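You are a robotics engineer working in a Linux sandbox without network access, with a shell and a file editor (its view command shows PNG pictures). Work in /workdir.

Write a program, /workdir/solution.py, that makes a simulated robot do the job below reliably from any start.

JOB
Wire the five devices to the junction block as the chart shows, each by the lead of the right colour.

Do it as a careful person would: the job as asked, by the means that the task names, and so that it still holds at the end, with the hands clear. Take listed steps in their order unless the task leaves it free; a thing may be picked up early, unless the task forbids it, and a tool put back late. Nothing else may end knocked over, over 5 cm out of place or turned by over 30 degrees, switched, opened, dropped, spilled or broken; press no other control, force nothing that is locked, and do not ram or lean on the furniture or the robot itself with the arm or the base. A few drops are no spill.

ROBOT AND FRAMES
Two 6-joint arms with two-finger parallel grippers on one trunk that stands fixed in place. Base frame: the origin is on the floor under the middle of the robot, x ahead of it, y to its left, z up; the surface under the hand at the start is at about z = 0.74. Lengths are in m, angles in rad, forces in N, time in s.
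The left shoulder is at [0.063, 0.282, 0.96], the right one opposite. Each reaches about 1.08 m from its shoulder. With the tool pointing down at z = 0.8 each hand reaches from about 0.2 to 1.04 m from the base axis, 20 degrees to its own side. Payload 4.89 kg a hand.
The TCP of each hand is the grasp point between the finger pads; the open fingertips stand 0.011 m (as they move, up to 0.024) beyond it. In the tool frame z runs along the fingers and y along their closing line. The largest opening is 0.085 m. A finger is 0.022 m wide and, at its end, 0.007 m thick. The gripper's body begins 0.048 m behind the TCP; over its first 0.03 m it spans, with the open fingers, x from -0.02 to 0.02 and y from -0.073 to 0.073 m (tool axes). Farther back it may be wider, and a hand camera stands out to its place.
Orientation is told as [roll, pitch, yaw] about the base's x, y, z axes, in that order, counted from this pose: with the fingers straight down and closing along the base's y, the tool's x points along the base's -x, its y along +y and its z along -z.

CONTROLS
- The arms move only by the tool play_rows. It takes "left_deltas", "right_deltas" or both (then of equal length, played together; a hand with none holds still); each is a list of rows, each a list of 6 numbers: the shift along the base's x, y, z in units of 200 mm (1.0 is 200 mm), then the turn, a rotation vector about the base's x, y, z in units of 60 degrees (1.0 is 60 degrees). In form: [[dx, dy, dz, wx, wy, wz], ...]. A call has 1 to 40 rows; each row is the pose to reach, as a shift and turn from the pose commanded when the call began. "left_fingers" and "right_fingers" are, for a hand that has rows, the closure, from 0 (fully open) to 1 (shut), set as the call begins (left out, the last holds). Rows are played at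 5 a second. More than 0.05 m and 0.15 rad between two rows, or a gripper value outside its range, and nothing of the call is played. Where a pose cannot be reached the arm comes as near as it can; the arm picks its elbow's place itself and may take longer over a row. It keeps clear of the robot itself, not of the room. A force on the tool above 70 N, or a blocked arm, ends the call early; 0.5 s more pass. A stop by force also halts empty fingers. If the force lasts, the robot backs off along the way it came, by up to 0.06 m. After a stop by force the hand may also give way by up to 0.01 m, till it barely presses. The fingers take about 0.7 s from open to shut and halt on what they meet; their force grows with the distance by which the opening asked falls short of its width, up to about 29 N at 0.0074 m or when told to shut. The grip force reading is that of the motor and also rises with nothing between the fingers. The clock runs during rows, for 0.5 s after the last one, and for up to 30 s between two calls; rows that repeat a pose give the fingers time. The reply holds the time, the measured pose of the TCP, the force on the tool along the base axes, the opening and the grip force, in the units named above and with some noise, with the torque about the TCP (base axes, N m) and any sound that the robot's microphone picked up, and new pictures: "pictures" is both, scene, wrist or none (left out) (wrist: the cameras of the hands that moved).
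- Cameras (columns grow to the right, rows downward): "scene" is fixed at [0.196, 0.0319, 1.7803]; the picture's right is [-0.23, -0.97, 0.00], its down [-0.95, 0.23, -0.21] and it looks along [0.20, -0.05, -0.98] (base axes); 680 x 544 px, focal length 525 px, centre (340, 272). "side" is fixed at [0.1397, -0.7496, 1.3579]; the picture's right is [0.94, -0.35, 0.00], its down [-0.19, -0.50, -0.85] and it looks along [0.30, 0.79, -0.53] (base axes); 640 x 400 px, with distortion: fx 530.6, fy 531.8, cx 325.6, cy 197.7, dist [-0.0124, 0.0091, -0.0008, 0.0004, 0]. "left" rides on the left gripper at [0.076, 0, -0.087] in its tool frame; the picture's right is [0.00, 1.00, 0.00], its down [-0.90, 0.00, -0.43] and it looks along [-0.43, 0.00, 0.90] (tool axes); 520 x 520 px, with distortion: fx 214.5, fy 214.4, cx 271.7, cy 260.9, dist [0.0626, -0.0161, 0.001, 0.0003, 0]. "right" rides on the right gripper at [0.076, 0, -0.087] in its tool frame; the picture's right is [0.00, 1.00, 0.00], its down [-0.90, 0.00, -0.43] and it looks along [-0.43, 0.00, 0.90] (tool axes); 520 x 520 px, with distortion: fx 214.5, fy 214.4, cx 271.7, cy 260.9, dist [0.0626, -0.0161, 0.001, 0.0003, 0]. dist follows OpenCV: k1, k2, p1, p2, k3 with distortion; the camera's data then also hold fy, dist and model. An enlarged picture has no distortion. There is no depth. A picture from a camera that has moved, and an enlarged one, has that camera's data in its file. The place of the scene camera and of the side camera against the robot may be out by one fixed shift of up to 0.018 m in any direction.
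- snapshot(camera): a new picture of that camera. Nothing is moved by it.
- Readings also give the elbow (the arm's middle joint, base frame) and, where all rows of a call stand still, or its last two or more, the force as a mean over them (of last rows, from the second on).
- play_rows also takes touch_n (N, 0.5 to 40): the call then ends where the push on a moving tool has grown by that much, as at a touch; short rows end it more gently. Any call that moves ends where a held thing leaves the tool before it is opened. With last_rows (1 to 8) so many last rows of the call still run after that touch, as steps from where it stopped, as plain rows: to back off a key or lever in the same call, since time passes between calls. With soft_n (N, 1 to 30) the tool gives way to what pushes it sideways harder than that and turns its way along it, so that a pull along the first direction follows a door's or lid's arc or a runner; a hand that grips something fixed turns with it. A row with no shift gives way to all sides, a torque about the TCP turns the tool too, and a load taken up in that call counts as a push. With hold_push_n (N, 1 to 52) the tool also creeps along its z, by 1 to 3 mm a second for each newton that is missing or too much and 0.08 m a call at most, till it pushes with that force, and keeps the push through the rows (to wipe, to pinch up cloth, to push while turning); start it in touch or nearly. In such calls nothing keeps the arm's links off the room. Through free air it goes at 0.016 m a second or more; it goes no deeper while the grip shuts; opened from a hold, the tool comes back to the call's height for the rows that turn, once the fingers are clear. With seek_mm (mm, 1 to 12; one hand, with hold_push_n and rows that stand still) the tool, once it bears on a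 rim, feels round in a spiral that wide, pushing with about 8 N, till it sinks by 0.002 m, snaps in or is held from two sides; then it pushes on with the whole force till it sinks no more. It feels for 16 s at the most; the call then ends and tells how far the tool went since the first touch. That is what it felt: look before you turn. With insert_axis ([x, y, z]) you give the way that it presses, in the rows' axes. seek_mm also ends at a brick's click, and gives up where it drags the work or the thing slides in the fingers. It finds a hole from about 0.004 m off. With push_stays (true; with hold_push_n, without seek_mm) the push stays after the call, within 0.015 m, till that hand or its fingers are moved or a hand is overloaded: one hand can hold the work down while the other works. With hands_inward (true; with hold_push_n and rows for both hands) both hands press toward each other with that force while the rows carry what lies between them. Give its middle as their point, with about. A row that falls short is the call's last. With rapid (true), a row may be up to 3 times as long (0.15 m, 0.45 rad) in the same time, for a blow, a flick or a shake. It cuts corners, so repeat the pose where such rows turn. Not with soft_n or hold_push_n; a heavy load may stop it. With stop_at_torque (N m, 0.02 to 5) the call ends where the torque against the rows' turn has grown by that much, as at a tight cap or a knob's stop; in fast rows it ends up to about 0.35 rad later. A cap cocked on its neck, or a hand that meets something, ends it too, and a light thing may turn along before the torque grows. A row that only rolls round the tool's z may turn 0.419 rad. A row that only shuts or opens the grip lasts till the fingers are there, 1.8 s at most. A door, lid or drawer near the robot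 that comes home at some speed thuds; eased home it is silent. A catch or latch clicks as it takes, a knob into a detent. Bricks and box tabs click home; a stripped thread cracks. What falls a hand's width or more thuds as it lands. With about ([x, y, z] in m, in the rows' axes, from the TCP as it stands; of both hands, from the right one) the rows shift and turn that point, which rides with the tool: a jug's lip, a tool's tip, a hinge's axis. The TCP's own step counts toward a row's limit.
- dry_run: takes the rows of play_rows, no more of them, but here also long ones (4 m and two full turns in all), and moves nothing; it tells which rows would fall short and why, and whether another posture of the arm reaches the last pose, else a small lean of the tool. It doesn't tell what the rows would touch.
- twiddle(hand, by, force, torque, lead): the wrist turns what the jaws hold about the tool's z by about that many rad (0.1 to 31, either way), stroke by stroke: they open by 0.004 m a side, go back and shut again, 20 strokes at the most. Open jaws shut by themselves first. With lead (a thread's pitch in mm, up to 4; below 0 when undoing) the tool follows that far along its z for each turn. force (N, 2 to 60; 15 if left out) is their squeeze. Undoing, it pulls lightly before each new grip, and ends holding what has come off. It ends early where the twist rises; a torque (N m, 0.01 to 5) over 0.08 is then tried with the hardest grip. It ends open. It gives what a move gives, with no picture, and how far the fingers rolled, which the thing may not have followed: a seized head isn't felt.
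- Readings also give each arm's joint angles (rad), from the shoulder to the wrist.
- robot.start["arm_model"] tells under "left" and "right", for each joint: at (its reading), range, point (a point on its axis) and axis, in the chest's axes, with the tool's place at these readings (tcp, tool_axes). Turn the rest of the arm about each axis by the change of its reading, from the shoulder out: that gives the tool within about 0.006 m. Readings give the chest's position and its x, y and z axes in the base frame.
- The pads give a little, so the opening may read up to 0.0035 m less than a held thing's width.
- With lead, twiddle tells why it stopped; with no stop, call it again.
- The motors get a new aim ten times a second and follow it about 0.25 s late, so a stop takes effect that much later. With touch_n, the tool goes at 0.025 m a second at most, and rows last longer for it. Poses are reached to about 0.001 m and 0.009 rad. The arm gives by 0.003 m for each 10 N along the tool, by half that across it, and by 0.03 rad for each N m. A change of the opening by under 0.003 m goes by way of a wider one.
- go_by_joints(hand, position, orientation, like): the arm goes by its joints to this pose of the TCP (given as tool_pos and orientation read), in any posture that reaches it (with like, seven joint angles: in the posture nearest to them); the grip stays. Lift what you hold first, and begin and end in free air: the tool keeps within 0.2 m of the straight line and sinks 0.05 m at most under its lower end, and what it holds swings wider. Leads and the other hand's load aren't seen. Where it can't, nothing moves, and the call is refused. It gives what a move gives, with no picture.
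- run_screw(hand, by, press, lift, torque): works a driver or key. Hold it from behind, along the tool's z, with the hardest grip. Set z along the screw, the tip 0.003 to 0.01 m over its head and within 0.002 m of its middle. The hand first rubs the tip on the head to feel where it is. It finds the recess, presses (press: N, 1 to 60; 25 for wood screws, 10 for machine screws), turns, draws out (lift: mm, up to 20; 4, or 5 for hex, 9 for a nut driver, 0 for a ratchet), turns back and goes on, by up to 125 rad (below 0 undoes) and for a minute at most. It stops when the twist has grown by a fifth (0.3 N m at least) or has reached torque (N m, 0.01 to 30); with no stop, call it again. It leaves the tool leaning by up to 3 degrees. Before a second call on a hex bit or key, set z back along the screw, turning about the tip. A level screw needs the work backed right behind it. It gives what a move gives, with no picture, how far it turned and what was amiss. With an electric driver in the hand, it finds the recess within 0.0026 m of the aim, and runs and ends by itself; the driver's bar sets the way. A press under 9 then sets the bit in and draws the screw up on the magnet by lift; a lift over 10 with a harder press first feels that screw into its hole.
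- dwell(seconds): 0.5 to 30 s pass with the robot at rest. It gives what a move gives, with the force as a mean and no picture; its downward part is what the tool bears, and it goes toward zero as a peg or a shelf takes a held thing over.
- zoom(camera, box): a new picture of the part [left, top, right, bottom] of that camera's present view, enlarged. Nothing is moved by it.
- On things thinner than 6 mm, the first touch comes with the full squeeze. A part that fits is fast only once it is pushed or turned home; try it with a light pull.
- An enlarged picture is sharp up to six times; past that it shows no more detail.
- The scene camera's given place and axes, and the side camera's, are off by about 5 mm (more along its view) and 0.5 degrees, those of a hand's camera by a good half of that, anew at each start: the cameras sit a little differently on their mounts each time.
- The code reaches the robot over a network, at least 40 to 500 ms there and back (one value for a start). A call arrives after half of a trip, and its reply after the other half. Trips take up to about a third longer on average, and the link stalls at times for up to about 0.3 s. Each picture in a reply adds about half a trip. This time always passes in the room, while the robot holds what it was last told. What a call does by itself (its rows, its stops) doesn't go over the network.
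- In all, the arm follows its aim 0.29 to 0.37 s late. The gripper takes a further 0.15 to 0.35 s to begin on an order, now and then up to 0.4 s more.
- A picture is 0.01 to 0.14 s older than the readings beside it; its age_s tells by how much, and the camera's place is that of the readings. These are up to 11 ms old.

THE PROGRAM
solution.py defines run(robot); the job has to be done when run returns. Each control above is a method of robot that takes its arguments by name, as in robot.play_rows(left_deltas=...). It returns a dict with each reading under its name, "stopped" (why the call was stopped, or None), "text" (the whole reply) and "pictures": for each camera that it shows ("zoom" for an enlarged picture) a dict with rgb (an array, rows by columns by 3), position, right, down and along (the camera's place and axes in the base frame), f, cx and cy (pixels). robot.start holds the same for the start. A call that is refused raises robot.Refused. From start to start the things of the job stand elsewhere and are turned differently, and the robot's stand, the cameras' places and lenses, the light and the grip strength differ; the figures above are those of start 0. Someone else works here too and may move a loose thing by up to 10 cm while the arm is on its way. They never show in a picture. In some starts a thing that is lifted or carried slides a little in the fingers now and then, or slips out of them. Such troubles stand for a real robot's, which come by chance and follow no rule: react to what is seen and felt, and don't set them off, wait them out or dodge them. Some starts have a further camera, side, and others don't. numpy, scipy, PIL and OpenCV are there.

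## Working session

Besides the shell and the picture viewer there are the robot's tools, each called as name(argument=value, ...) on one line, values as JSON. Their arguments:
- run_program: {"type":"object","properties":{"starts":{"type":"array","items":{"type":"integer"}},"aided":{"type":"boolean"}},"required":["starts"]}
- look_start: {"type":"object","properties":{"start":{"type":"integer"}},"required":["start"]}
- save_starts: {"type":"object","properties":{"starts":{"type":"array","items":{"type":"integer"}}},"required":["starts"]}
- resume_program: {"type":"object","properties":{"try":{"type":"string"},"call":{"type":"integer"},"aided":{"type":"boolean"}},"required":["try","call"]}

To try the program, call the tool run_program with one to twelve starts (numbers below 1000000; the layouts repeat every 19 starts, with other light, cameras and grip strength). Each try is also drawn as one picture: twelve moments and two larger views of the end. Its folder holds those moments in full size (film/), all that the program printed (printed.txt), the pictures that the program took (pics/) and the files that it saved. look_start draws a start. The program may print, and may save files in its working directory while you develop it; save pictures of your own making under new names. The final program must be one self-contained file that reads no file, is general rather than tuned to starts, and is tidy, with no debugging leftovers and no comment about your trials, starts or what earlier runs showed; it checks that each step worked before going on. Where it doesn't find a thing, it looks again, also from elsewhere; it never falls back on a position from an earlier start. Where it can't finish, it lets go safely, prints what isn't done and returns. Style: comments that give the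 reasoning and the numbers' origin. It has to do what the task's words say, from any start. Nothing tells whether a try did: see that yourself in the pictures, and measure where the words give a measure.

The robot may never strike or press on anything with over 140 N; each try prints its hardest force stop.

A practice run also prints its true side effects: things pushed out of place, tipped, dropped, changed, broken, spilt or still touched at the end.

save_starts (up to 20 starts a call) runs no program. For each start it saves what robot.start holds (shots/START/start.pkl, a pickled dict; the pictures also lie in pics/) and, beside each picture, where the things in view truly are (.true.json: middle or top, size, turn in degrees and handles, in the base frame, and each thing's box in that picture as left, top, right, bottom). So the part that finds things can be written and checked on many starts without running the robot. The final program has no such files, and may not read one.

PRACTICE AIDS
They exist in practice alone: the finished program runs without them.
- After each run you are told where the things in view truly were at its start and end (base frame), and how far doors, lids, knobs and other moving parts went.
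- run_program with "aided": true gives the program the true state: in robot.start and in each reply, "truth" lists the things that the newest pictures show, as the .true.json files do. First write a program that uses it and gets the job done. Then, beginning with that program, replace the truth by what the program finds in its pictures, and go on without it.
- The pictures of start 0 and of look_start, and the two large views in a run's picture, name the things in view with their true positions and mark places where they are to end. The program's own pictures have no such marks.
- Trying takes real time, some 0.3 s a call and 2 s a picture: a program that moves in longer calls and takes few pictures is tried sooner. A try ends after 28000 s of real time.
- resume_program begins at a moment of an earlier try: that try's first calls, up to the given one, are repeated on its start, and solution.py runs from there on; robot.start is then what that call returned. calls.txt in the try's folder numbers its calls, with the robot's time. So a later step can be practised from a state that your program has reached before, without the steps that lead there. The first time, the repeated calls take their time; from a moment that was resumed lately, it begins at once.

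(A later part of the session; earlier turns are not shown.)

```bash
cd /workdir/dev; cat src/40_arm.py src/45_grips.py
```

```text
# ------------------------------------------------------------------ the arms

CAMERA = np.array([0.076, 0.0, -0.087])         # in the tool's axes, as the task gives them
CAMERA_AXES = np.array([[0.0, 1.0, 0.0], [-0.903, 0.0, -0.43], [-0.43, 0.0, 0.903]]).T
OPEN = 0.085


class Pose:
    """Where a hand is. With a positive lean it stands back from its fingertips, like a pen."""

    def __init__(self, position, yaw=0.0, lean=0.0, roll=0.0):
        self.position = np.array(position, float)
        self.yaw, self.lean, self.roll = yaw, lean, roll
        self.values = np.append(self.position, (yaw, lean, roll))
        self.turn = Rotation.from_euler("xyz", [roll, -lean, yaw])
        self.axes = self.turn.as_matrix() * [-1, 1, -1]

    def shifted(self, by):
        return Pose(self.position + by, self.yaw, self.lean, self.roll)

    def raised_to(self, z):
        return self.shifted(max(z - self.position[2], 0) * UP)

    def points(self, local):
        return self.position + np.asarray(local) @ self.axes.T

    def local(self, points):
        return (np.asarray(points) - self.position) @ self.axes


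def placed(local, point, yaw, lean):
    """The pose that brings a point given in the tool's axes to this place."""
    return Pose(point - Pose(np.zeros(3), yaw, lean).points(local), yaw, lean)


def viewpoint(target, distance, tilt, yaw, lean):
    """The pose from which the camera sees target at this distance and tilt from the vertical."""
    return placed(CAMERA, target - distance * (np.sin(tilt) * heading(yaw) - np.cos(tilt) * UP), yaw, lean)


def steps(way, step, turn):
    """Poses along a way from its first pose on, no farther apart than step and turn."""
    poses = []
    for start, end in zip(way, way[1:]):
        change = end.values - start.values
        count = max(np.linalg.norm(change[:3]) / step, np.linalg.norm(change[3:]) / turn, 1)
        poses += [Pose(values[:3], *values[3:])
                  for values in np.linspace(start.values, end.values, int(np.ceil(count)) + 1)[1:]]
    return poses


def hand_outline(opening):
    """Points on the outside of a hand, in the tool's axes; its sizes are measured in pictures."""
    half = opening / 2
    # z, and there the half sizes in x and y: pads, fingers, knuckles, body, wrist
    sections = np.array([(0.024, 0.011, half + 0.007), (0.017, 0.011, half + 0.014),
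                         (-0.005, 0.011, half + 0.014), (-0.02, 0.014, half + 0.033),
                         (-0.07, 0.02, max(0.068, half + 0.033)), (-0.105, 0.0375, 0.043),
                         (-0.2, 0.045, 0.045), (-0.26, 0.06, 0.06)])[::-1]
    z = np.union1d(sections[:, 0], np.arange(-0.26, 0.024, 0.015))
    x, y = (np.interp(z, sections[:, 0], sections[:, k]) for k in (1, 2))
    body = [np.c_[a * x, b * y, z] for a in (-1, 1) for b in (-1, -0.5, 0, 0.5, 1)]
    corners = np.array([(a, b, c) for a in (-1, 1) for b in (-1, 1) for c in (-1, 1)])
    camera = [0.081, 0, -0.1] + 0.017 * corners
    front_box = [-0.042, 0, -0.104] + corners * [0.013, 0.018, 0.019]
    return np.vstack(body + [camera, front_box])


def cramped(points, yaw, lean):
    """How far a hand that is down at these points would bring its wrist too near to a shoulder.

    The wrist is 0.26 m up the tool's axis; the wedge that it can't enter is mapped by dry runs.
    """
    wrists = np.asarray(points) - 0.26 * np.sin(lean) * heading(yaw)
    return np.maximum(np.minimum(np.abs(wrists[..., 1]) + 0.02, 0.335) - wrists[..., 0], 0)


class Arm:
    """One arm with its hand and camera."""

    def __init__(self, robot, hand, sounds):
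        self.robot, self.hand, self.sounds = robot, hand, sounds
        self.side = 1 if hand == "left" else -1
        self.lens = robot.start["pictures"][hand]
        self.mount = np.zeros(7)
        self.pose, self.aim = Pose(np.zeros(3)), np.zeros(3)
        self.read(robot.start)

    def call(self, control, **arguments):
        reply = getattr(self.robot, control)(**arguments)
        self.sounds.update(sound for sound in ("snap", "pop") if sound in str(reply.get("heard")))
        return reply

    def read(self, reply):
        roll, pitch, yaw = reply[f"{self.hand}_orientation"]
        yaw = self.pose.yaw + wrap(yaw - self.pose.yaw)     # the wrist can turn beyond a half turn
        self.pose = Pose(reply[f"{self.hand}_tool_pos"], yaw, -pitch, roll)
        self.force = np.array(reply[f"{self.hand}_wrist_force"])
        self.width = reply[f"{self.hand}_grip_width"]
        # Rows count from the aim of the last call. The hand misses that by 0.6 mm at random and
        # gives way under load, so the aim is reckoned up, and drawn to the readings in free air.
        miss = self.pose.position - self.aim
        if reply["stopped"] or np.linalg.norm(miss) > 0.01:
            self.aim = self.pose.position
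        elif np.linalg.norm(self.force) < 2:
            self.aim = self.aim + 0.25 * miss

    def rows(self, poses):
        rows = [np.append((pose.position - self.aim) / 0.2,
                          (pose.turn * self.pose.turn.inv()).as_rotvec() / (np.pi / 3)).tolist()
                for pose in poses]
        return {f"{self.hand}_deltas": rows}

    def reaches(self, way):
        poses = steps([self.pose] + way, 0.3, 0.8)
        return "fall short" not in self.call("dry_run", **self.rows(poses))["text"]

    def move(self, way, opening=None, step=0.04, rest=1, **options):
        """Go through these poses and stay at the last for rest rows; False if the hand didn't get there."""
        if opening is not None:
            options[f"{self.hand}_fingers"] = 1 - opening / OPEN
        poses = steps([self.pose.shifted(self.aim - self.pose.position)] + way, step, 0.13) + way[-1:] * rest
        for first in range(0, len(poses), 38):
            part = poses[first:first + 38]
            reply = self.call("play_rows", **self.rows(part), **options)
            self.aim = part[-1].position
            self.read(reply)
            if (reply["stopped"] or np.linalg.norm(self.pose.position - part[-1].position) > 0.012
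                    or (self.pose.turn * part[-1].turn.inv()).magnitude() > 0.05):
                note("      short", self.pose.values, part[-1].values) if not reply["stopped"] else 0
                return False
        return True

    def stay(self, rows, **options):
        self.read(self.call("play_rows", **{f"{self.hand}_deltas": [[0.0] * 6] * rows}, **options))

    def grip(self, opening):
        """Set the fingers without moving the hand; six rows give them time to get there."""
        self.stay(6, **{f"{self.hand}_fingers": 1 - opening / OPEN})

    def holds(self, widths):
        return widths[0] < self.width < widths[1]

    def relax(self):
        """Stop pushing. The arm gives by 0.3 mm for each newton, so its aim lies that far ahead."""
        if np.linalg.norm(self.force) > 3:
            self.aim = self.pose.position - 0.0003 * self.force
            self.move([self.pose])

    def zoom(self, left, top, size):
        left, top = np.clip(np.round([left, top]), 0, len(self.lens["rgb"]) - size).astype(int).tolist()
        reply = self.call("zoom", camera=self.hand, box=[left, top, left + size, top + size])
        return Picture(reply["pictures"]["zoom"], self.mount)

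    def look(self, target, size):
        """An enlarged picture of size by size pixels of the camera's view, round a point."""
        x, y, z = (self.pose.local(target) - CAMERA) @ CAMERA_AXES
        off = self.lens["f"] * np.array([x, y]) / z - size / 2
        return self.zoom(self.lens["cx"] + off[0], self.lens["cy"] + off[1], size)


# ------------------------------------------------------------------ where to take hold

HEEL = np.array([0.011, 0.0, 0.024])    # the fingertips' edge that is lowest when the hand leans back
FINGER = 0.007                          # a fingertip's thickness
# The openings that are read with a barrel and with a cable between the pads, which give a little.
ON_PLUG, ON_CABLE = (0.012, 0.0155), (0.0012, 0.007)
# With less lean the gripper's body meets the tall devices; with more, the pads hold too little.
LEAN = 0.42
# The middle of a held plug's barrel in the tool's axes: 7 mm ahead of the heel, 6.3 mm above it.
HELD = HEEL + np.array([0.007, 0.0, 0.0063]) @ Pose(np.zeros(3), 0, LEAN).axes


class Grip:
    """A place for the open fingers on the table, on either side of something round.

    Each finger keeps the widest gap that leaves it clear of other leads. crowding tells how much
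    of them is still under or between the fingers: 0 is nothing, 1 is all over.
    """

    def __init__(self, view, clutter, point, yaw, lean, radius):
        axis, side = heading(yaw), np.cross(UP, heading(yaw))
        point = np.array([point[0], point[1], view.row.table + CABLE_R])
        gaps, self.crowding = [], 0.0
        for sign in (1, -1):
            aside = radius + np.arange(0.002, 0.0145, 0.001)
            under = view.at(clutter, point + np.linspace(-0.011, 0.011, 12)[:, None, None] * axis
                            + sign * aside[:, None] * side).mean(0)
            costs = {gap: np.sort(under[aside < radius + gap + FINGER + 0.0015])[-3:].mean()
                     for gap in (0.0055, 0.0035, 0.002)}
            gaps.append(min(costs, key=lambda gap: costs[gap] - 10 * gap))
            self.crowding = max(self.crowding, costs[gaps[-1]])
        self.opening = 2 * radius + sum(gaps)
        heel = point - 0.007 * np.sign(lean) * axis + (gaps[0] - gaps[1]) / 2 * side
        heel[2] = view.row.table + 0.0007
        self.pose = placed(HEEL * [np.sign(lean), 1, 1], heel, yaw, lean)
        self.room = view.row.clearance(self.pose.points(hand_outline(self.opening)))


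def plug_grip(view, plug, most_crowding):
    """The grip on a plug's barrel; None if the row or another lead is in the way."""
    grip = Grip(view, view.clutter(plug.colour, plug), plug.centre, plug.yaw, LEAN, BARREL_R)
    covered = view.covered(plug.colour, plug.points(patch(np.arange(-0.018, 0.01, 0.001), (0,), BARREL_R)))
    note(f"   {plug.colour} plug", plug.centre, round(plug.yaw, 2), "score", round(plug.score, 2), "room", round(grip.room, 3), "crowding", round(grip.crowding, 2), "covered", covered.sum())
    return grip if grip.room > 0.004 and grip.crowding < most_crowding and covered.sum() < 3 else None


def cable_grip(view, clutter, point, yaw, turn, lean):
    """A pinch of a cable that runs along yaw, with the hand turned by turn against it."""
    return Grip(view, clutter, point, wrap(yaw + turn), lean, CABLE_R + 0.014 * abs(np.sin(turn)))


class FreeEnd:
    """The end of a lead that has to be laid elsewhere before its plug can be taken.

    points run along its cable from the plug on, yaws are their headings toward it, and beyond is
    the cable's length up to it.
    """

    def __init__(self, view, plug):
        self.view, self.row, self.colour, self.plug = view, view.row, plug.colour, plug
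        self.anchors = [self.row.seat(k) + BOOT_END * self.row.inward for k in self.row.holding(plug.colour)]
        self.points, yaws = view.trace(plug)
        self.yaws = yaws + np.pi
        self.beyond = 0.005 * np.arange(len(yaws))
        self.clutter = view.clutter(plug.colour, plug, self.points[:30])
        self.spots, self.spot_costs = view.spots(self.clutter)

    def course(self):
        """The lead up to its bend at least. What is out of sight of that half runs straight on."""
        unseen = max(CABLE_LENGTH / 2 - self.beyond[-1], 0)
        return np.vstack([self.plug.centre, self.points, self.points[-1] - unseen * heading(self.yaws[-1])])

    def retreat(self, i):
        """How far the lead must be drawn back to get the end beyond point i from under others."""
        along = np.arange(BOOT_END, BARREL_END, 0.001)
        points = np.vstack([self.plug.points(patch(along, (0,), BARREL_R)), self.points[:i]])
        from_tip = PIN_END - np.append(along, BOOT_END - self.beyond[:i])
        covered = from_tip[self.view.covered(self.colour, points)]
        return covered.max() + 0.005 if len(covered) and covered.max() < 0.08 else 0.0

    def landings(self, i):
        """Ways to lay the plug down when point i is held: (cost, swing, the point's top, its end).

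        The cable is stiff and the table slippery, so what is beyond the pinch keeps its shape.
        """
        row, plug, pinch = self.row, self.plug, self.points[i]
        length = np.linalg.norm((plug.centre - pinch)[:2])
        costs = self.spot_costs + 0.6 * np.abs(np.linalg.norm(self.spots - plug.centre, axis=1) - 0.06)
        # The lead's other plug follows lengthwise like a trailer, so only a sideways step parts them.
        for other in self.view.plugs_of(self.colour):
            if other is not plug:
                apart = other.local(self.spots)[:, 1] * np.sign(other.local(plug.centre)[1])
                costs = costs + 8 * np.clip(0.045 - apart, 0, 0.05)
        options = []
        for swing in np.arange(-2.0, 2.1, 0.25):
            rotation = Rotation.from_euler("z", swing)
            toward = rotation.apply(plug.centre - pinch) * [1, 1, 0]
            ends = self.spots - toward
            # Lifted by about its length the end hangs free; it is laid out as the hand comes down.
            tops = ends + max(1 - 0.07 / length, 0) * toward + 0.8 * length * UP
            cost = costs + 0.06 * abs(swing) + 0.3 * max(abs(wrap(plug.yaw + swing - row.yaw)) - 1.5, 0)
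            cost = cost + 10 * (cramped(self.spots, plug.yaw + swing, LEAN) + cramped(ends, 0, 0.05))
            for anchor in self.anchors:                 # 6 cm of slack are left toward the socket
                span = np.maximum(np.linalg.norm(ends - anchor, axis=1), np.linalg.norm(tops - anchor, axis=1))
                cost = cost + 20 * np.maximum(span - (CABLE_LENGTH - self.beyond[i] - 0.06), 0)
            rest = [pinch] if self.anchors else self.course()   # a loose lead stays on the table
            depths = row.local(ends)[:, :1] + rotation.apply(np.subtract(rest, pinch)) @ row.inward
            cost = cost + 2 * (np.maximum(row.edge + 0.04 - depths.min(1), 0) + np.maximum(depths.max(1) + 0.06, 0))
            options += [(cost[n], swing, tops[n], ends[n]) for n in np.argsort(cost)[:3]]
        return sorted(options, key=lambda option: option[0])

    def shifts(self):
        """All the ways to pinch the cable and lay the end on a clear spot."""
        for i in range(5, min(len(self.points) - 3, 60), 3):
            if (self.row.local(self.points[i])[0] < self.row.edge + 0.02
                    or self.anchors and self.beyond[i] > CABLE_LENGTH - 0.12):
                continue
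            landings = self.landings(i)
            for turn in (0, 0.6, -0.6, np.pi, np.pi + 0.6, np.pi - 0.6):
                shift = Shift(self, i, turn, landings)
                if shift.way:
                    yield shift


class Shift:
    """A pinch of a free end's cable, and the way on which the hand then lays it down."""

    def __init__(self, end, i, turn, landings):
        self.colour, self.point, self.yaw, self.turn = end.colour, end.points[i], end.yaws[i], turn
        # A nearly upright hand pinches best, but near a shoulder it has to lean away from that.
        lean = -0.3 * np.sign(np.cos(self.yaw + turn)) if cramped(self.point, self.yaw + turn, 0.12) else 0.12
        self.grip = grip = cable_grip(end.view, end.clutter, self.point, self.yaw, turn, lean)
        self.way, pose = None, grip.pose
        if grip.room < 0.006:
            return
        back = end.retreat(i)
        # The nearer the pinch is to the plug, the surer the outcome; but it must hold no other lead.
        self.cost = (1.5 * end.beyond[i] + grip.crowding + back + 0.1 * abs(np.sin(turn)) + 0.02 * abs(pose.yaw)
                     + 0.5 * abs(lean) + 10 * cramped(self.point, pose.yaw, lean))
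        for cost, swing, top, landing in landings:
            # The pads have turned a cable that they met askew; that turn is taken back.
            yaw = pose.yaw + swing - wrap(2 * turn) / 2
            drawn = pose.shifted(0.004 * UP - back * heading(self.yaw))
            way = [drawn, drawn.shifted(0.016 * UP)]
            way += [placed(pose.local(self.point), point, yaw, pose.lean) for point in (top, landing + 0.006 * UP)]
            if all(end.row.clearance(step.points(hand_outline(0.01))) > 0.005
                   for step in steps([pose] + way, 0.05, 0.3)):
                self.way, self.cost = way, self.cost + cost
                self.info = [round(float(x), 3) for x in (i, turn, lean, back, grip.crowding, cost, swing)]  # note(
                return


def laying_ways(view, colour, start, k, other):
    """Ways from the pose start that lift a lead by its plug, and lay it out before socket k.

    Merely dragged along, the second plug would end up anywhere, even over the edge. So the lead is
    lifted till it hangs free, and forward, or one that lies across it would catch behind the hand.
    The lower plug touches down on a clear spot toward the other socket. Then the hand sinks as
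    fast as it moves on, which leaves the lead in an open V. Later ways ask for less reach.
    """
    row = view.row
    anchor = row.point(BOOT_END - COLLAR_END, row.local(row.sockets[k])[1], CABLE_R)
    side = np.sign((row.sockets[other] - anchor) @ row.left)
    spots, costs = view.spots(view.others(colour))
    aside = side * (spots - anchor) @ row.left
    costs = costs + np.abs(aside - 0.29) + 10 * cramped(spots, 1.3 * side, LEAN)
    raised = start.shifted(0.06 * UP - max(row.local(start.position)[0] + 0.1, 0) * row.inward)
    for forward, widest in ((0.2, 0.37), (0.2, 0.27), (0.1, 0.37), (0.0, 0.22)):
        depth, along, _ = row.local(start.position + forward * heading(start.yaw))
        depth, along = np.clip(depth, row.edge + 0.1, -0.12), np.clip(along, -0.35, 0.35)
        spot = spots[np.argmin(np.where((aside > 0.17) & (aside < widest), costs, np.inf))]
        half = (spot - anchor) / 2
        bend = anchor + half + side * np.cross(UP, unit(half)) * np.sqrt(max(CABLE_LENGTH ** 2 / 4 - half @ half, 0))
        # The cable hangs 7 cm behind the plug that is held, and 0.5 m up the other just touches.
        top, touch, half_down = (placed(HELD, point + 0.07 * row.inward + height * UP, row.yaw, LEAN)
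                                 for point, height in ((spot, 0.56), (spot, 0.49), (bend, 0.25)))
        note("   lay out", forward, spot, bend)
        yield ([raised, Pose(row.point(depth, along, 0.27), start.yaw, LEAN),
                Pose(row.point(-0.13, along, 0.58), row.yaw, LEAN), top], [touch, half_down])
```

```bash
cd /workdir/dev; cat src/30_table.py src/32_chart.py src/35_close.py; cat debug.py nn.sh
```

```text
# ------------------------------------------------------------------ the leads on the table

# Each lead's tint against the table: log of red/green and of blue/green, less the table's own.
# Taking the table off removes the light's strength and the camera's colour cast.
TINTS = {"yellow": (0.04, -1.2), "blue": (-0.55, 0.7), "red": (0.9, 0.04),
         "green": (-0.84, -0.29), "white": (-0.13, 0.15)}


def ramp(values, low, high):
    return np.clip((values - low) / (high - low), 0, 1)


def tint(logs):
    return logs[..., [0, 2]] - logs[..., 1:2]


def colour_shares(logs):
    """For each lead, how far (0 to 1) each pixel has its colour; logs are taken against the table."""
    shares = {}
    for colour, own in TINTS.items():
        size = np.hypot(*own)
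        along = tint(logs) @ unit(own)
        aside = np.abs(tint(logs) @ unit([own[1], -own[0]]))
        if colour == "white":       # 0.8 lighter than the table, but with hardly a tint
            share = (ramp(logs[..., 1], 0.2, 0.5) * ramp(along, 0.02, 0.1)
                     * ramp(np.hypot(along - size, aside), 0.3, 0.2))
        else:
            share = ramp(along / size, 0.3, 0.55) * ramp(aside / np.maximum(along, 0.1), 0.7, 0.4)
        shares[colour] = share.astype(np.float32)
    return shares


def disc(radius):
    size = 2 * int(round(radius)) + 1
    return cv2.getStructuringElement(cv2.MORPH_ELLIPSE, (size, size))


def patch(along, aside, radius):
    """Points (along, aside, up) on the upper side of a cylinder."""
    return np.array([(s, t, np.sqrt(max(radius ** 2 - t * t, 0))) for s in along for t in aside])


class Plug:
    def __init__(self, colour, centre, yaw, score=0.0):
        self.colour, self.centre, self.yaw, self.score = colour, centre, wrap(yaw), score
        self.axis = heading(yaw)
        self.side = np.cross(UP, self.axis)

    def points(self, local):
        return self.centre + np.asarray(local) @ np.array([self.axis, self.side, UP])

    def local(self, points):
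        return (np.asarray(points) - self.centre) @ np.array([self.axis, self.side, UP]).T


class TableView:
    """A plan of a part of the table, from pictures taken at one place, and the plugs on it."""

    # What a plug looks like: (mask, points, weight). The boot and the cable tell rear from front.
    LOOK = (("own", patch(np.linspace(-0.009, 0.009, 7), np.linspace(-0.0055, 0.0055, 5), BARREL_R), 1.0),
            ("own", patch(np.linspace(-0.008, 0.008, 5), (-0.0095, 0.0095), 0), -0.3),
            ("own", patch((0.0135, 0.016), (-0.005, -0.003, 0.003, 0.005), BARREL_R), -0.2),
            ("dark", patch((-0.019, -0.017, -0.015), (-0.0015, 0, 0.0015), 0.0035), 0.4),
            ("own", patch((-0.029, -0.026, -0.0235), (0,), 0), 0.2))

    def __init__(self, pictures, row, low, high, res):
        self.pictures, self.row, self.res = pictures, row, res
        self.origin = np.array([low[0], low[1], row.table + 0.004])
        width, height = ((np.asarray(high) - low)[:2] / res).astype(int)
        points = grid(self.origin, (1, 0, 0), (0, 1, 0), width, height, res)
        self.rgb = np.zeros((height, width, 3), np.float32)
        self.seen = np.zeros((height, width), bool)
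        for picture in pictures:
            held = picture.holds(points, 1)
            self.rgb[held] = picture.sample(points)[held]
            self.seen |= held
        self.depth = row.local(points)[..., 0]
        self.seen &= (self.depth < 0) & (self.depth > row.edge)
        logs = np.log(self.rgb + 8) - np.log(self.bare_table() + 8)
        logs[~self.seen] = 0
        self.shares = colour_shares(logs)
        self.dark = (ramp(-logs.max(-1), 0.2, 0.55) * ramp(tint(logs) @ unit(TINTS["white"]), -0.05, 0.05)
                     ).astype(np.float32)
        for k, colour in row.filled.items():            # only the loose plugs are sought
            for mask in (self.shares[colour], self.dark):
                self.paint(mask, Plug(colour, row.seat(k), row.yaw), 0.002, 0.0)
        self.plugs = [plug for colour in TINTS for plug in self.find_plugs(colour)]

    def bare_table(self):
        """The table without the leads: a median over 5 cm, which follows the arms' shadows."""
        filled = self.rgb.astype(np.uint8)
        filled[~self.seen] = np.median(filled[self.seen], 0) if self.seen.any() else 0
        small = cv2.resize(filled, None, fx=self.res / 0.002, fy=self.res / 0.002,
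                           interpolation=cv2.INTER_AREA)
        return cv2.resize(cv2.medianBlur(small, 25), filled.shape[1::-1]).astype(np.float32)

    def near_edge(self):
        """The depth of the table's near edge: the sharpest change of tint along the whole row."""
        depths = np.arange(-0.44, -0.15, 0.003)
        strips = [self.seen & (np.abs(self.depth - depth) < 0.0015) for depth in depths]
        depths, tints = zip(*[(depth, np.median(tint(np.log(self.rgb[strip] + 8)), 0))
                              for depth, strip in zip(depths, strips) if strip.sum() > 300])
        change = np.linalg.norm(np.subtract(tints[2:], tints[:-2]), axis=1)
        return depths[change.argmax() + 2] if change.max() > 0.1 else depths[0]

    def pixels(self, points):
        return (self.pictures[0].onto_level(points, self.origin[2]) - self.origin)[..., :2] / self.res

    def at(self, mask, points):
        pixels = np.moveaxis(self.pixels(points), -1, 0)
        return ndimage.map_coordinates(mask, pixels[::-1], np.float32, order=1)

    def paint(self, mask, plug, swell, value):
        """Set a mask to this value where the plug, thicker by swell, appears."""
        rings = ((BOOT_END, 0.003), (-BARREL_END, BARREL_R), (COLLAR_END, BARREL_R), (PIN_END, 0.0025))
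        outline = [(s, (r + swell) * np.cos(turn), (r + swell) * np.sin(turn))
                   for s, r in rings for turn in np.arange(12) * np.pi / 6]
        corners = np.round(self.pixels(plug.points(outline))).astype(np.int32)
        cv2.fillConvexPoly(mask, cv2.convexHull(corners), value)

    def likeness(self, colour, centres, yaws):
        """How well a plug fits at each of these places; 1.6 at the most."""
        cos, sin = np.cos(yaws)[:, None], np.sin(yaws)[:, None]
        total = 0
        for mask, local, weight in self.LOOK:
            s, t, up = local.T
            points = centres[:, None] + np.stack([s * cos - t * sin, s * sin + t * cos, up + 0 * cos], -1)
            total += weight * self.at(self.dark if mask == "dark" else self.shares[colour], points).mean(1)
        return total

    def find_plugs(self, colour):
        """The plugs of this colour that lie on the table, two at the most."""
        kernel = disc(0.0055 / self.res).astype(np.float32)
        thick = cv2.filter2D(self.shares[colour], -1, kernel / kernel.sum())
        fits = []
        for v, u in peaks(cv2.GaussianBlur(thick, (0, 0), 0.001 / self.res), int(0.007 / self.res), 0.55)[:12]:
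            spot = self.origin + self.res * np.array([u, v, 0])
            spot = self.pictures[0].onto_level(spot, self.row.table + 0.011) - 0.004 * UP
            best = np.array([0.0, 0.0, 0.0])
            for reach, step, turn, turn_step in ((0.008, 0.002, np.pi, 0.17), (0.002, 0.0005, 0.2, 0.04)):
                shifts, turns = np.arange(-reach, 1.01 * reach, step), np.arange(-turn, turn, turn_step)
                tries = best + np.stack(np.meshgrid(shifts, shifts, turns), -1).reshape(-1, 3)
                scores = self.likeness(colour, spot + tries * [1, 1, 0], tries[:, 2])
                best = tries[scores > scores.max() - 0.01]
                best = best[np.abs(wrap(best[:, 2] - best[0, 2])) < 0.5].mean(0)
            fits.append(Plug(colour, spot + best * [1, 1, 0], best[2], scores.max()))
        plugs = []
        for plug in sorted(fits, key=lambda fit: -fit.score):
            if plug.score > 0.95 and all(np.linalg.norm(plug.centre - other.centre) > 0.012 for other in plugs):
                plugs.append(plug)
        return plugs[:2 - len(self.row.holding(colour))]

    def plugs_of(self, colour):
        return [plug for plug in self.plugs if plug.colour == colour]

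    def trace(self, plug):
        """The course of a cable from its plug on: points 5 mm apart, and the heading at each.

        Many courses are followed at once, and bends cost, so the best runs straight over crossings.
        """
        mask = cv2.GaussianBlur(self.shares[plug.colour], (0, 0), 0.001 / self.res)
        turns = np.linspace(-0.36, 0.36, 9)
        x, y, _ = plug.points([BOOT_END, 0, 0])
        courses, scores = np.array([[[x, y, self.row.table + CABLE_R, plug.yaw + np.pi]]]), np.zeros(1)
        best, best_score = courses[0], 0.0
        for _ in range(int(CABLE_LENGTH / 0.005)):
            ends = np.repeat(courses[:, -1], len(turns), 0)
            bends = np.tile(turns, len(courses))
            ends[:, 3] += bends
            ends[:, :2] += 0.005 * np.c_[np.cos(ends[:, 3]), np.sin(ends[:, 3])]
            scores = np.repeat(scores, len(turns)) + self.at(mask, ends[:, :3]) - 0.3 - 2 * bends ** 2
            order = np.argsort(-scores)
            distinct = np.unique(np.round(ends[order] / [0.002, 0.002, 1, 0.15]), axis=0, return_index=True)[1]
            kept = order[np.sort(distinct)[:200]]
            courses = np.concatenate([courses[kept // len(turns)], ends[kept, None]], 1)
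            scores = scores[kept]
            if scores[0] > best_score:
                best, best_score = courses[0], scores[0]
            elif scores[0] < best_score - 3:            # nothing for 5 cm
                break
        return best[:, :3], best[:, 3]

    def on_cable(self, colour, point, yaw):
        """The nearest point of a cable that runs about this way, and its heading; or None."""
        mask = cv2.GaussianBlur(self.shares[colour], (0, 0), 0.0015 / self.res)
        side, along = np.cross(UP, heading(yaw)), np.linspace(-0.012, 0.012, 9)[:, None]
        fits = [(self.at(mask, point + off * side + along * heading(yaw + turn)).mean() - 8 * abs(off), off, turn)
                for off in np.arange(-0.045, 0.045, 0.001) for turn in np.arange(-0.5, 0.51, 0.1)]
        score, off, turn = max(fits)
        return (point + off * side, yaw + turn) if score > 0.35 else None

    def others(self, colour):
        return np.max([share for own, share in self.shares.items() if own != colour], 0)

    def clutter(self, colour, plug=None, course=()):
        """A mask of the cables (1) and plugs (2), without this plug and this stretch of its cable."""
        own = self.shares[colour].copy()
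        for other in self.plugs_of(colour):
            self.paint(own, other, 0.0 if other is not plug else 0.001, 2.0 * (other is not plug))
        if len(course):
            cv2.polylines(own, [np.round(self.pixels(course)).astype(np.int32)], False, 0.0, int(0.008 / self.res))
        mask = np.maximum(own, self.others(colour))
        for other in self.plugs:
            if other.colour != colour:
                self.paint(mask, other, 0.0, 2.0)
        return mask

    def covered(self, colour, points):
        """For points on top of a lead, whether another one lies across it there."""
        return (self.at(self.others(colour), points) > 0.6) & (self.at(self.shares[colour], points) < 0.4)

    def spots(self, clutter):
        """Places to lay a plug, well away from the row and the edge, and a cost for each."""
        depth, along = np.meshgrid(np.arange(self.row.edge + 0.09, -0.1, 0.015), np.arange(-0.4, 0.41, 0.015))
        spots = self.row.point(depth.reshape(-1, 1), along.reshape(-1, 1), CABLE_R)
        crowd = cv2.GaussianBlur(np.where(self.seen, clutter, 0.1), (0, 0), 0.016 / self.res)
        return spots, 2.5 * self.at(crowd, spots) + 0.5 * np.abs(depth.ravel() + 0.17)


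# ------------------------------------------------------------------ the chart

# The chart's names are printed in the type of the devices' labels, and its port numbers in that of
# the numbers on the block's front. So it is read by comparing them, and no alphabet is needed.
# Where that print stands over a socket: the height of its middle, half its width and its height.
LABEL, NUMBER = (0.0243, 0.0188, 0.009), (0.0237, 0.008, 0.0088)


def stretches(flags):
    return [part[0] for part in ndimage.find_objects(ndimage.label(flags)[0])]


def trimmed(ink):
    return ink[ndimage.find_objects((ink > 0.5).astype(int))[0]]


def inked(grey):
    """Dark print as 1, its ground as 0."""
    return ramp(grey, *np.percentile(grey, (75, 2)))


def signature(ink, width):
    """Print stretched to one size, as a vector whose product with another is their correlation."""
    ink = cv2.resize(trimmed(ink).astype(np.float32), (width, 20), interpolation=cv2.INTER_AREA)
    ink = cv2.GaussianBlur(ink, (0, 0), 0.8)
    return unit(ink - ink.mean()).ravel()


def name_signature(grey):
    """A name's lines are set side by side, with a word's space (0.4 of their height) between."""
    ink = inked(grey)
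    lines = [trimmed(ink[rows]) for rows in stretches((ink > 0.5).any(1))]
    height = max(len(line) for line in lines)
    return signature(np.hstack([np.pad(line, ((0, height - len(line)), (0, round(0.4 * height))))
                                for line in lines if len(line) > height / 2]), 60)


def number_signature(grey):
    """That of the last character that is about as tall as the line."""
    ink = trimmed(inked(grey))
    characters = [trimmed(ink[:, columns]) for columns in stretches((ink > 0.5).any(0))]
    return signature(max(characters[::-1], key=lambda character: len(character) > 0.7 * len(ink)), 12)


def prints_over(socket, left, pictures, place):
    """The print over a socket, seen from the front, in each of the pictures that shows it."""
    faces = [(picture, *face_picture(picture, socket + place[0] * UP, left, *place[1:], 0.0002))
             for picture in pictures]
    return [face.mean(-1) for picture, face, points in faces if picture.holds(points).all()]


def chart_middle(picture, distance):
    """The point, this far away, round which a picture holds the most fine dark print."""
    strokes = cv2.morphologyEx(cv2.GaussianBlur(picture.rgb.mean(-1), (0, 0), 1), cv2.MORPH_BLACKHAT, disc(3))
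    dense = cv2.GaussianBlur(strokes, (0, 0), 0.11 * picture.f / distance, borderType=cv2.BORDER_CONSTANT)
    pixel = np.unravel_index(dense.argmax(), dense.shape)[::-1]
    return picture.position + distance * picture.axes @ np.append((pixel - picture.centre) / picture.f, 1)


def chart_boxes(grey):
    """The corners (clockwise from top left) of the two boxes in each of five rows; or None."""
    grey = cv2.GaussianBlur(grey, (0, 0), 0.7)
    # The bare paper, also under the leads' bars and under a dark device that stands before it.
    paper = np.maximum(cv2.morphologyEx(grey, cv2.MORPH_CLOSE, disc(10)), 0.8 * np.percentile(grey, 90))
    boxes = []
    for share in (0.7, 0.8, 0.86, 0.9, 0.93):       # a blurred outline is only a little darker than paper
        for outline in cv2.findContours(np.uint8(grey > share * paper), cv2.RETR_LIST, cv2.CHAIN_APPROX_NONE)[0]:
            points = outline[:, 0]
            corners = points[[np.argmax(points @ way) for way in ((-1, -1), (1, -1), (1, 1), (-1, 1))]]
            area, width, height = cv2.contourArea(corners), *np.linalg.norm(np.diff(corners[:3], axis=0), axis=1)
            if (area > 500 and 1.8 * height < width < 5 * height and 0.85 < -cv2.contourArea(outline, True) / area < 1.15
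                    and all(np.linalg.norm((corners - box).mean(0)) > height / 2 for box in boxes)):
                boxes.append(corners)
    # The chart's boxes stand close under one another, unlike a label or a chance shape.
    boxes = [box for box in boxes
             if sum(np.abs(box - other).max() < 1.7 * (box[3, 1] - box[0, 1]) for other in boxes) > 1]
    boxes.sort(key=lambda corners: corners[0, 0])
    columns = np.array(boxes[:5]), np.array(boxes[5:])
    if len(boxes) != 10 or any(column[:, 0, 0].max() > column[:, 1, 0].min() for column in columns):
        return None
    return list(zip(*(column[np.argsort(column[:, 0, 1])] for column in columns)))


def straightened(image, corners):
    """What lies within four corners, less a margin for the outline."""
    frame = np.float32([(-6, -5), (246, -5), (246, 75), (-6, 75)])
    return cv2.warpPerspective(image, cv2.getPerspectiveTransform(np.float32(corners), frame), (240, 70))


def chart_likenesses(picture, row, faces):
    """How well each row of the chart fits each lead, each device and each port; None if unseen."""
    rgb = np.ascontiguousarray(picture.rgb[::-1, ::-1])     # the hand's camera is upside down here
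    grey = rgb.mean(-1)
    boxes = chart_boxes(grey)
    if boxes is None:
        return None
    labels = [[name_signature(face) for face in prints_over(row.sockets[k], row.left, faces, LABEL)]
              for k in row.devices]
    numbers = [[number_signature(-face) for face in prints_over(row.sockets[k], row.left, faces, NUMBER)]
               for k in row.ports]
    leads, devices, ports = [], [], []
    for name_box, port_box in boxes:
        between = straightened(rgb, [name_box[1], port_box[0], port_box[3], name_box[2]])
        tints = tint(np.log(np.median(between, 1) + 8))
        tints -= np.median(tints, 0)
        bar = tints[np.linalg.norm(tints, axis=1).argmax()]
        leads.append([-np.linalg.norm(bar - own) for own in TINTS.values()])
        name, number = name_signature(straightened(grey, name_box)), number_signature(straightened(grey, port_box))
        devices.append([max((name @ label for label in seen), default=0) for seen in labels])
        ports.append([max((number @ other for other in seen), default=0) for seen in numbers])
    return [np.array(table) for table in (leads, devices, ports)]

# ------------------------------------------------------------------ a plug from close behind

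def plug_edges():
    """Short pieces of the edges that a plug shows from behind and above, in its own axes."""
    def spot(s, radius, angle):
        return s, radius * np.sin(angle), radius * np.cos(angle)

    arcs = ((BOOT_END, CABLE_R, 1.2, 12), (-BARREL_END, 0.0044, 1.7, 14),
            (BARREL_END, BARREL_R, 1.1, 12), (COLLAR_END, 0.00725, 1.0, 7))
    pieces = [(spot(s, radius, angle), spot(s, radius, angle + 0.01))
              for s, radius, reach, count in arcs for angle in np.linspace(-reach, reach, count)]
    pieces += [[spot(BOOT_END + 0.01 * share, 0.0028 + 0.0016 * share, angle) for share in (t, t + 0.01)]
               for angle in (-1.8, 1.8) for t in np.linspace(0.1, 0.8, 6)]     # the boot's sides
    return np.array(pieces)


def fit_plug(picture, plug, ways, ranges, stiffness=0.0):
    """Move a plug till its edges lie on the picture's; as with the rings, their direction counts.

    Each of the ways is a shift (along, aside, up) and a pitch (pin up), to be tried over its range;
    stiffness holds it back. The result is the best such move and its score, 1 at the most.
    """
    res = np.linalg.norm(plug.centre - picture.position) / picture.f
    s, t, up = np.moveaxis(plug_edges(), -1, 0)

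    def edge_field(blur):
        gx, gy = gradient(np.log(picture.rgb + 12), max(0.7, blur / res))
        doubled = ((gx + 1j * gy) ** 2).sum(-1)
        return doubled / (np.abs(doubled) + (0.08 * res / blur) ** 2)

    def scores(field, amounts):
        moves = amounts @ ways
        cos, sin = np.cos(moves[:, 3, None, None]), np.sin(moves[:, 3, None, None])
        local = np.stack([s * cos - up * sin, t + 0 * cos, s * sin + up * cos], -1)
        pixels = picture.project(plug.points(local + moves[:, None, None, :3]))
        runs = (pixels[:, :, 1] - pixels[:, :, 0]) @ [1, 1j]
        seen = ndimage.map_coordinates(field, np.moveaxis(pixels[:, :, 0], -1, 0)[::-1], order=1)
        return -(seen * np.conj(runs) / runs).real.mean(1) - (stiffness * amounts ** 2).sum(1)

    tries = np.stack(np.meshgrid(*ranges, indexing="ij"), -1)
    rough = scores(edge_field(0.0004), tries.reshape(-1, len(ways))).reshape(tries.shape[:-1])
    field, step = edge_field(0.0002), np.array([values[1] - values[0] for values in ranges])
    fits = [minimize(lambda x: -scores(field, x[None] * step)[0], first, method="Nelder-Mead",
                     options={"initial_simplex": first + 0.7 * np.eye(len(ways) + 1, len(ways)), "xatol": 0.03})
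            for first in tries[tuple(peaks(rough, 3, -1)[:4].T)] / step]
    best = min(fits, key=lambda fit: fit.fun)
    return best.x * step @ ways, -best.fun


def held_plug(picture, centre, yaw):
    """The plug between the pads, expected at centre: its true middle, its pitch, and the score.

    The pitch shows in how short the plug looks. Its distance from the camera shows only in its
    width, so that is kept near to what was expected.
    """
    plug = Plug(None, centre, yaw)
    ray = unit(plug.local(picture.position) * [1, 0, 1])
    ways = np.array([[ray[2], 0, -ray[0], 0], [0, 1, 0, 0], [*ray, 0], [0, 0, 0, 1]])
    ranges = (np.arange(-0.009, 0.009, 0.0004), np.arange(-0.002, 0.0021, 0.0005), (-0.002, 0.002),
              np.arange(-0.5, 0.4, 0.03))
    move, score = fit_plug(picture, plug, ways, ranges, np.array([0, 0, 3000, 0.2]))
    return plug.points(move[:3]), move[3], score


def seated_plug(picture, seat, yaw):
    """How far the plug in a socket stands out from its seat; None if there is no plug."""
    ranges = np.arange(-0.009, 0.003, 0.0004), np.arange(-0.003, 0.003, 0.0004)
    move, score = fit_plug(picture, Plug(None, seat, yaw), np.eye(4)[:2], ranges)
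    note("      seated", move[:2], round(score, 2))
    return -move[0] if score > 0.35 else None


# ---- development aids
import pickle
np.set_printoptions(precision=4, suppress=True, linewidth=200)
_LOG = []
_NOTES = []


def note(*a):
    _NOTES.append(f"{len(_LOG):4d} " + " ".join(str(x) for x in a))


class _Spy:
    def __init__(self, robot):
        self.robot, self.start, self.n = robot, robot.start, 0
        self.Refused, self.clock = robot.Refused, 0

    def __getattr__(self, name):
        def call(**kw):
            r = getattr(self.robot, name)(**kw)
            self.n += 1
            self.clock = r.get("clock", self.clock)
            if r.get("heard"):
                note("      heard", self.n, r["heard"])
            if r.get("stopped"):
                note("      stopped", self.n, str(r["stopped"])[:90])
            if name == "dry_run" and "fall short" in r["text"]:
                note("      dry", r["text"][:200].replace("\n", " "))
            e = {k: v for k, v in r.items() if k not in ("pictures", "text", "arm_model")}
            e["pictures"] = {k: {a: b for a, b in p.items() if a != "rgb"} for k, p in (r.get("pictures") or {}).items()}
            _LOG.append((self.n, name, kw, e))
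            return r
        return call


_run, _job_init = run, Job.__init__
_JOBS = []


def _init(self, robot):
    _job_init(self, robot)
    _JOBS.append(self)


Job.__init__ = _init


def run(robot):
    try:
        _run(_Spy(robot))
    finally:
        job = _JOBS[-1]
        open("notes.txt", "w").write("\n".join(_NOTES) + "\n")
        pickle.dump(dict(log=_LOG, sockets=job.row and job.row.sockets, mounts={a.hand: a.mount for a in job.arms}), open("log.pkl", "wb"))


_wire = Job.wire


def wire(self):
    if PROBE:
        for k in (0, 6, 11, 12):
            seat = self.row.seat(k)
            self.go(viewpoint(seat, 0.26, 0.6, self.row.yaw, 0.25))
            note("empty", k, seated_plug(self.arm.look(seat, 87), seat, self.row.yaw))
    _wire(self)
    self.overview()


Job.wire = wire
PROBE = False
#!/bin/bash
# nn.sh RUN [from] [to]: brief notes
grep -vE "heard.*snap|changed by|seated|outermost|dry " ../runs/$1/notes.txt | awk -v a=${2:-0} -v b=${3:-99999} '$1>=a && $1<=b' | sed -E 's/ +/ /g; s/ 0\.74[0-9]*\]/]/; s/([0-9]\.[0-9]{4})[0-9]+/\1/g' | cut -c1-170
```

```bash
cd /workdir/runs; ls | tail -20; ls 020_start86; cat 020_start86/printed.txt | tail -5; cd ../dev; ./nn.sh 020_start86 | grep -nE "to |pushed|check|sought|heard|lean" | head -120
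```

```text
017_start72
017_start75
018_start58
018_start59
019_start57
019_start59
019_start61
019_start68
020_start76
020_start77
020_start78
020_start79
020_start80
020_start81
020_start82
020_start83
020_start84
020_start85
020_start86
020_start87
calls.txt
film.png
log.pkl
notes.txt
printed.txt
solution.py
All five devices are wired as the chart shows.
9: 42 to 8 held [ 0.5145 -0.1398 -0.2372] 0.025 0.83
10: 42 lean 0.42
11: 44 pushed 0.0136 [-1.2 0.6 -0.4] [0.0002 0.0001 0.0001] {'snap'}
17: 64 to 1 held [ 1.1685 -0.3486 1.4187] 0.013 0.8
18: 64 lean 0.42
19: 66 pushed 0.0134 [-1.7 -0.3 -3.7] [ 0.0013 -0.0001 -0.0004] {'snap'}
24: 84 to 7 held [-0.6749 -0.0756 -0.5804] 0.019 0.87
25: 84 lean 0.42
26: 86 pushed 0.0143 [ 0.1 -0.9 -1.6] [ 0.0021 0. -0. ] {'snap'}
31: 104 to 12 held [ 0.7904 -0.1277 -0.1725] -0.006 0.82
32: 104 lean 0.42
33: 106 pushed 0.0138 [-0.8 0.3 0.6] [-0.0017 0.0004 -0.0011] {'snap'}
39: 127 to 4 held [-0.1469 -0.2128 -0.1581] 0.048 0.9
40: 127 lean 0.42
41: 129 pushed 0.0141 [-0.5 1.2 -1.2] [ 0.0017 -0.0001 -0.0009] {'snap'}
46: 146 to 0 held [-0.8922 -0.5852 -0.8773] 0.033 0.85
47: 146 lean 0.42
48: 148 pushed 0.0135 [-0.4 -0.6 -1.4] [ 0.0032 0.0005 -0.0003] {'snap'}
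54: 167 to 5 held [-0.4147 -0.2135 -0.3506] 0.016 0.84
55: 167 lean 0.42
56: 169 pushed 0.0143 [-1.1 -0.5 -0.6] [ 0.0008 0.0001 -0.0001] {'snap'}
61: 187 to 11 held [ 1.7366 -0.3677 -0.4166] 0.044 0.69
62: 187 lean 0.42
63: 189 pushed 0.0138 [-1.8 0.6 -1.4] [-0.0009 -0.0001 -0.0004] {'snap'}
74: 222 to 2 held [-1.3164 -0.5097 -0.2331] 0.018 0.79
75: 222 lean 0.42
76: 224 pushed 0.0139 [-0.8 0.1 0.1] [ 0.0023 0.0002 -0.0003] {'snap'}
81: 243 to 9 held [-0.6608 -0.5575 -0.2327] 0.012 0.86
82: 243 lean 0.42
83: 245 pushed 0.0141 [-1.5 -0.3 0.4] [ 0.0027 -0.0001 -0.0005] {'snap'}
84: 251 check 0 -0.0006 -0.0008
85: 253 check 1 -0.0008 -0.0020
87: 259 pushed 0.0136 [-1.3 0.1 0.3] [ 0.0012 -0.0002 0.0009] {'snap'}
88: 263 check 1 -0.0009 -0.0010
89: 265 check 2 -0.0002 -0.0004
90: 267 check 4 -0.0002 -1.0525e-05
91: 269 check 5 -0.0002 -0.0003
92: 271 check 7 -0.0004 -0.0001
93: 273 check 9 -0.0004 -0.0002
94: 276 check 8 -0.0005 -0.0009
95: 278 check 11 0.0001 0.0002
96: 280 check 12 0.0011 0.0013
```

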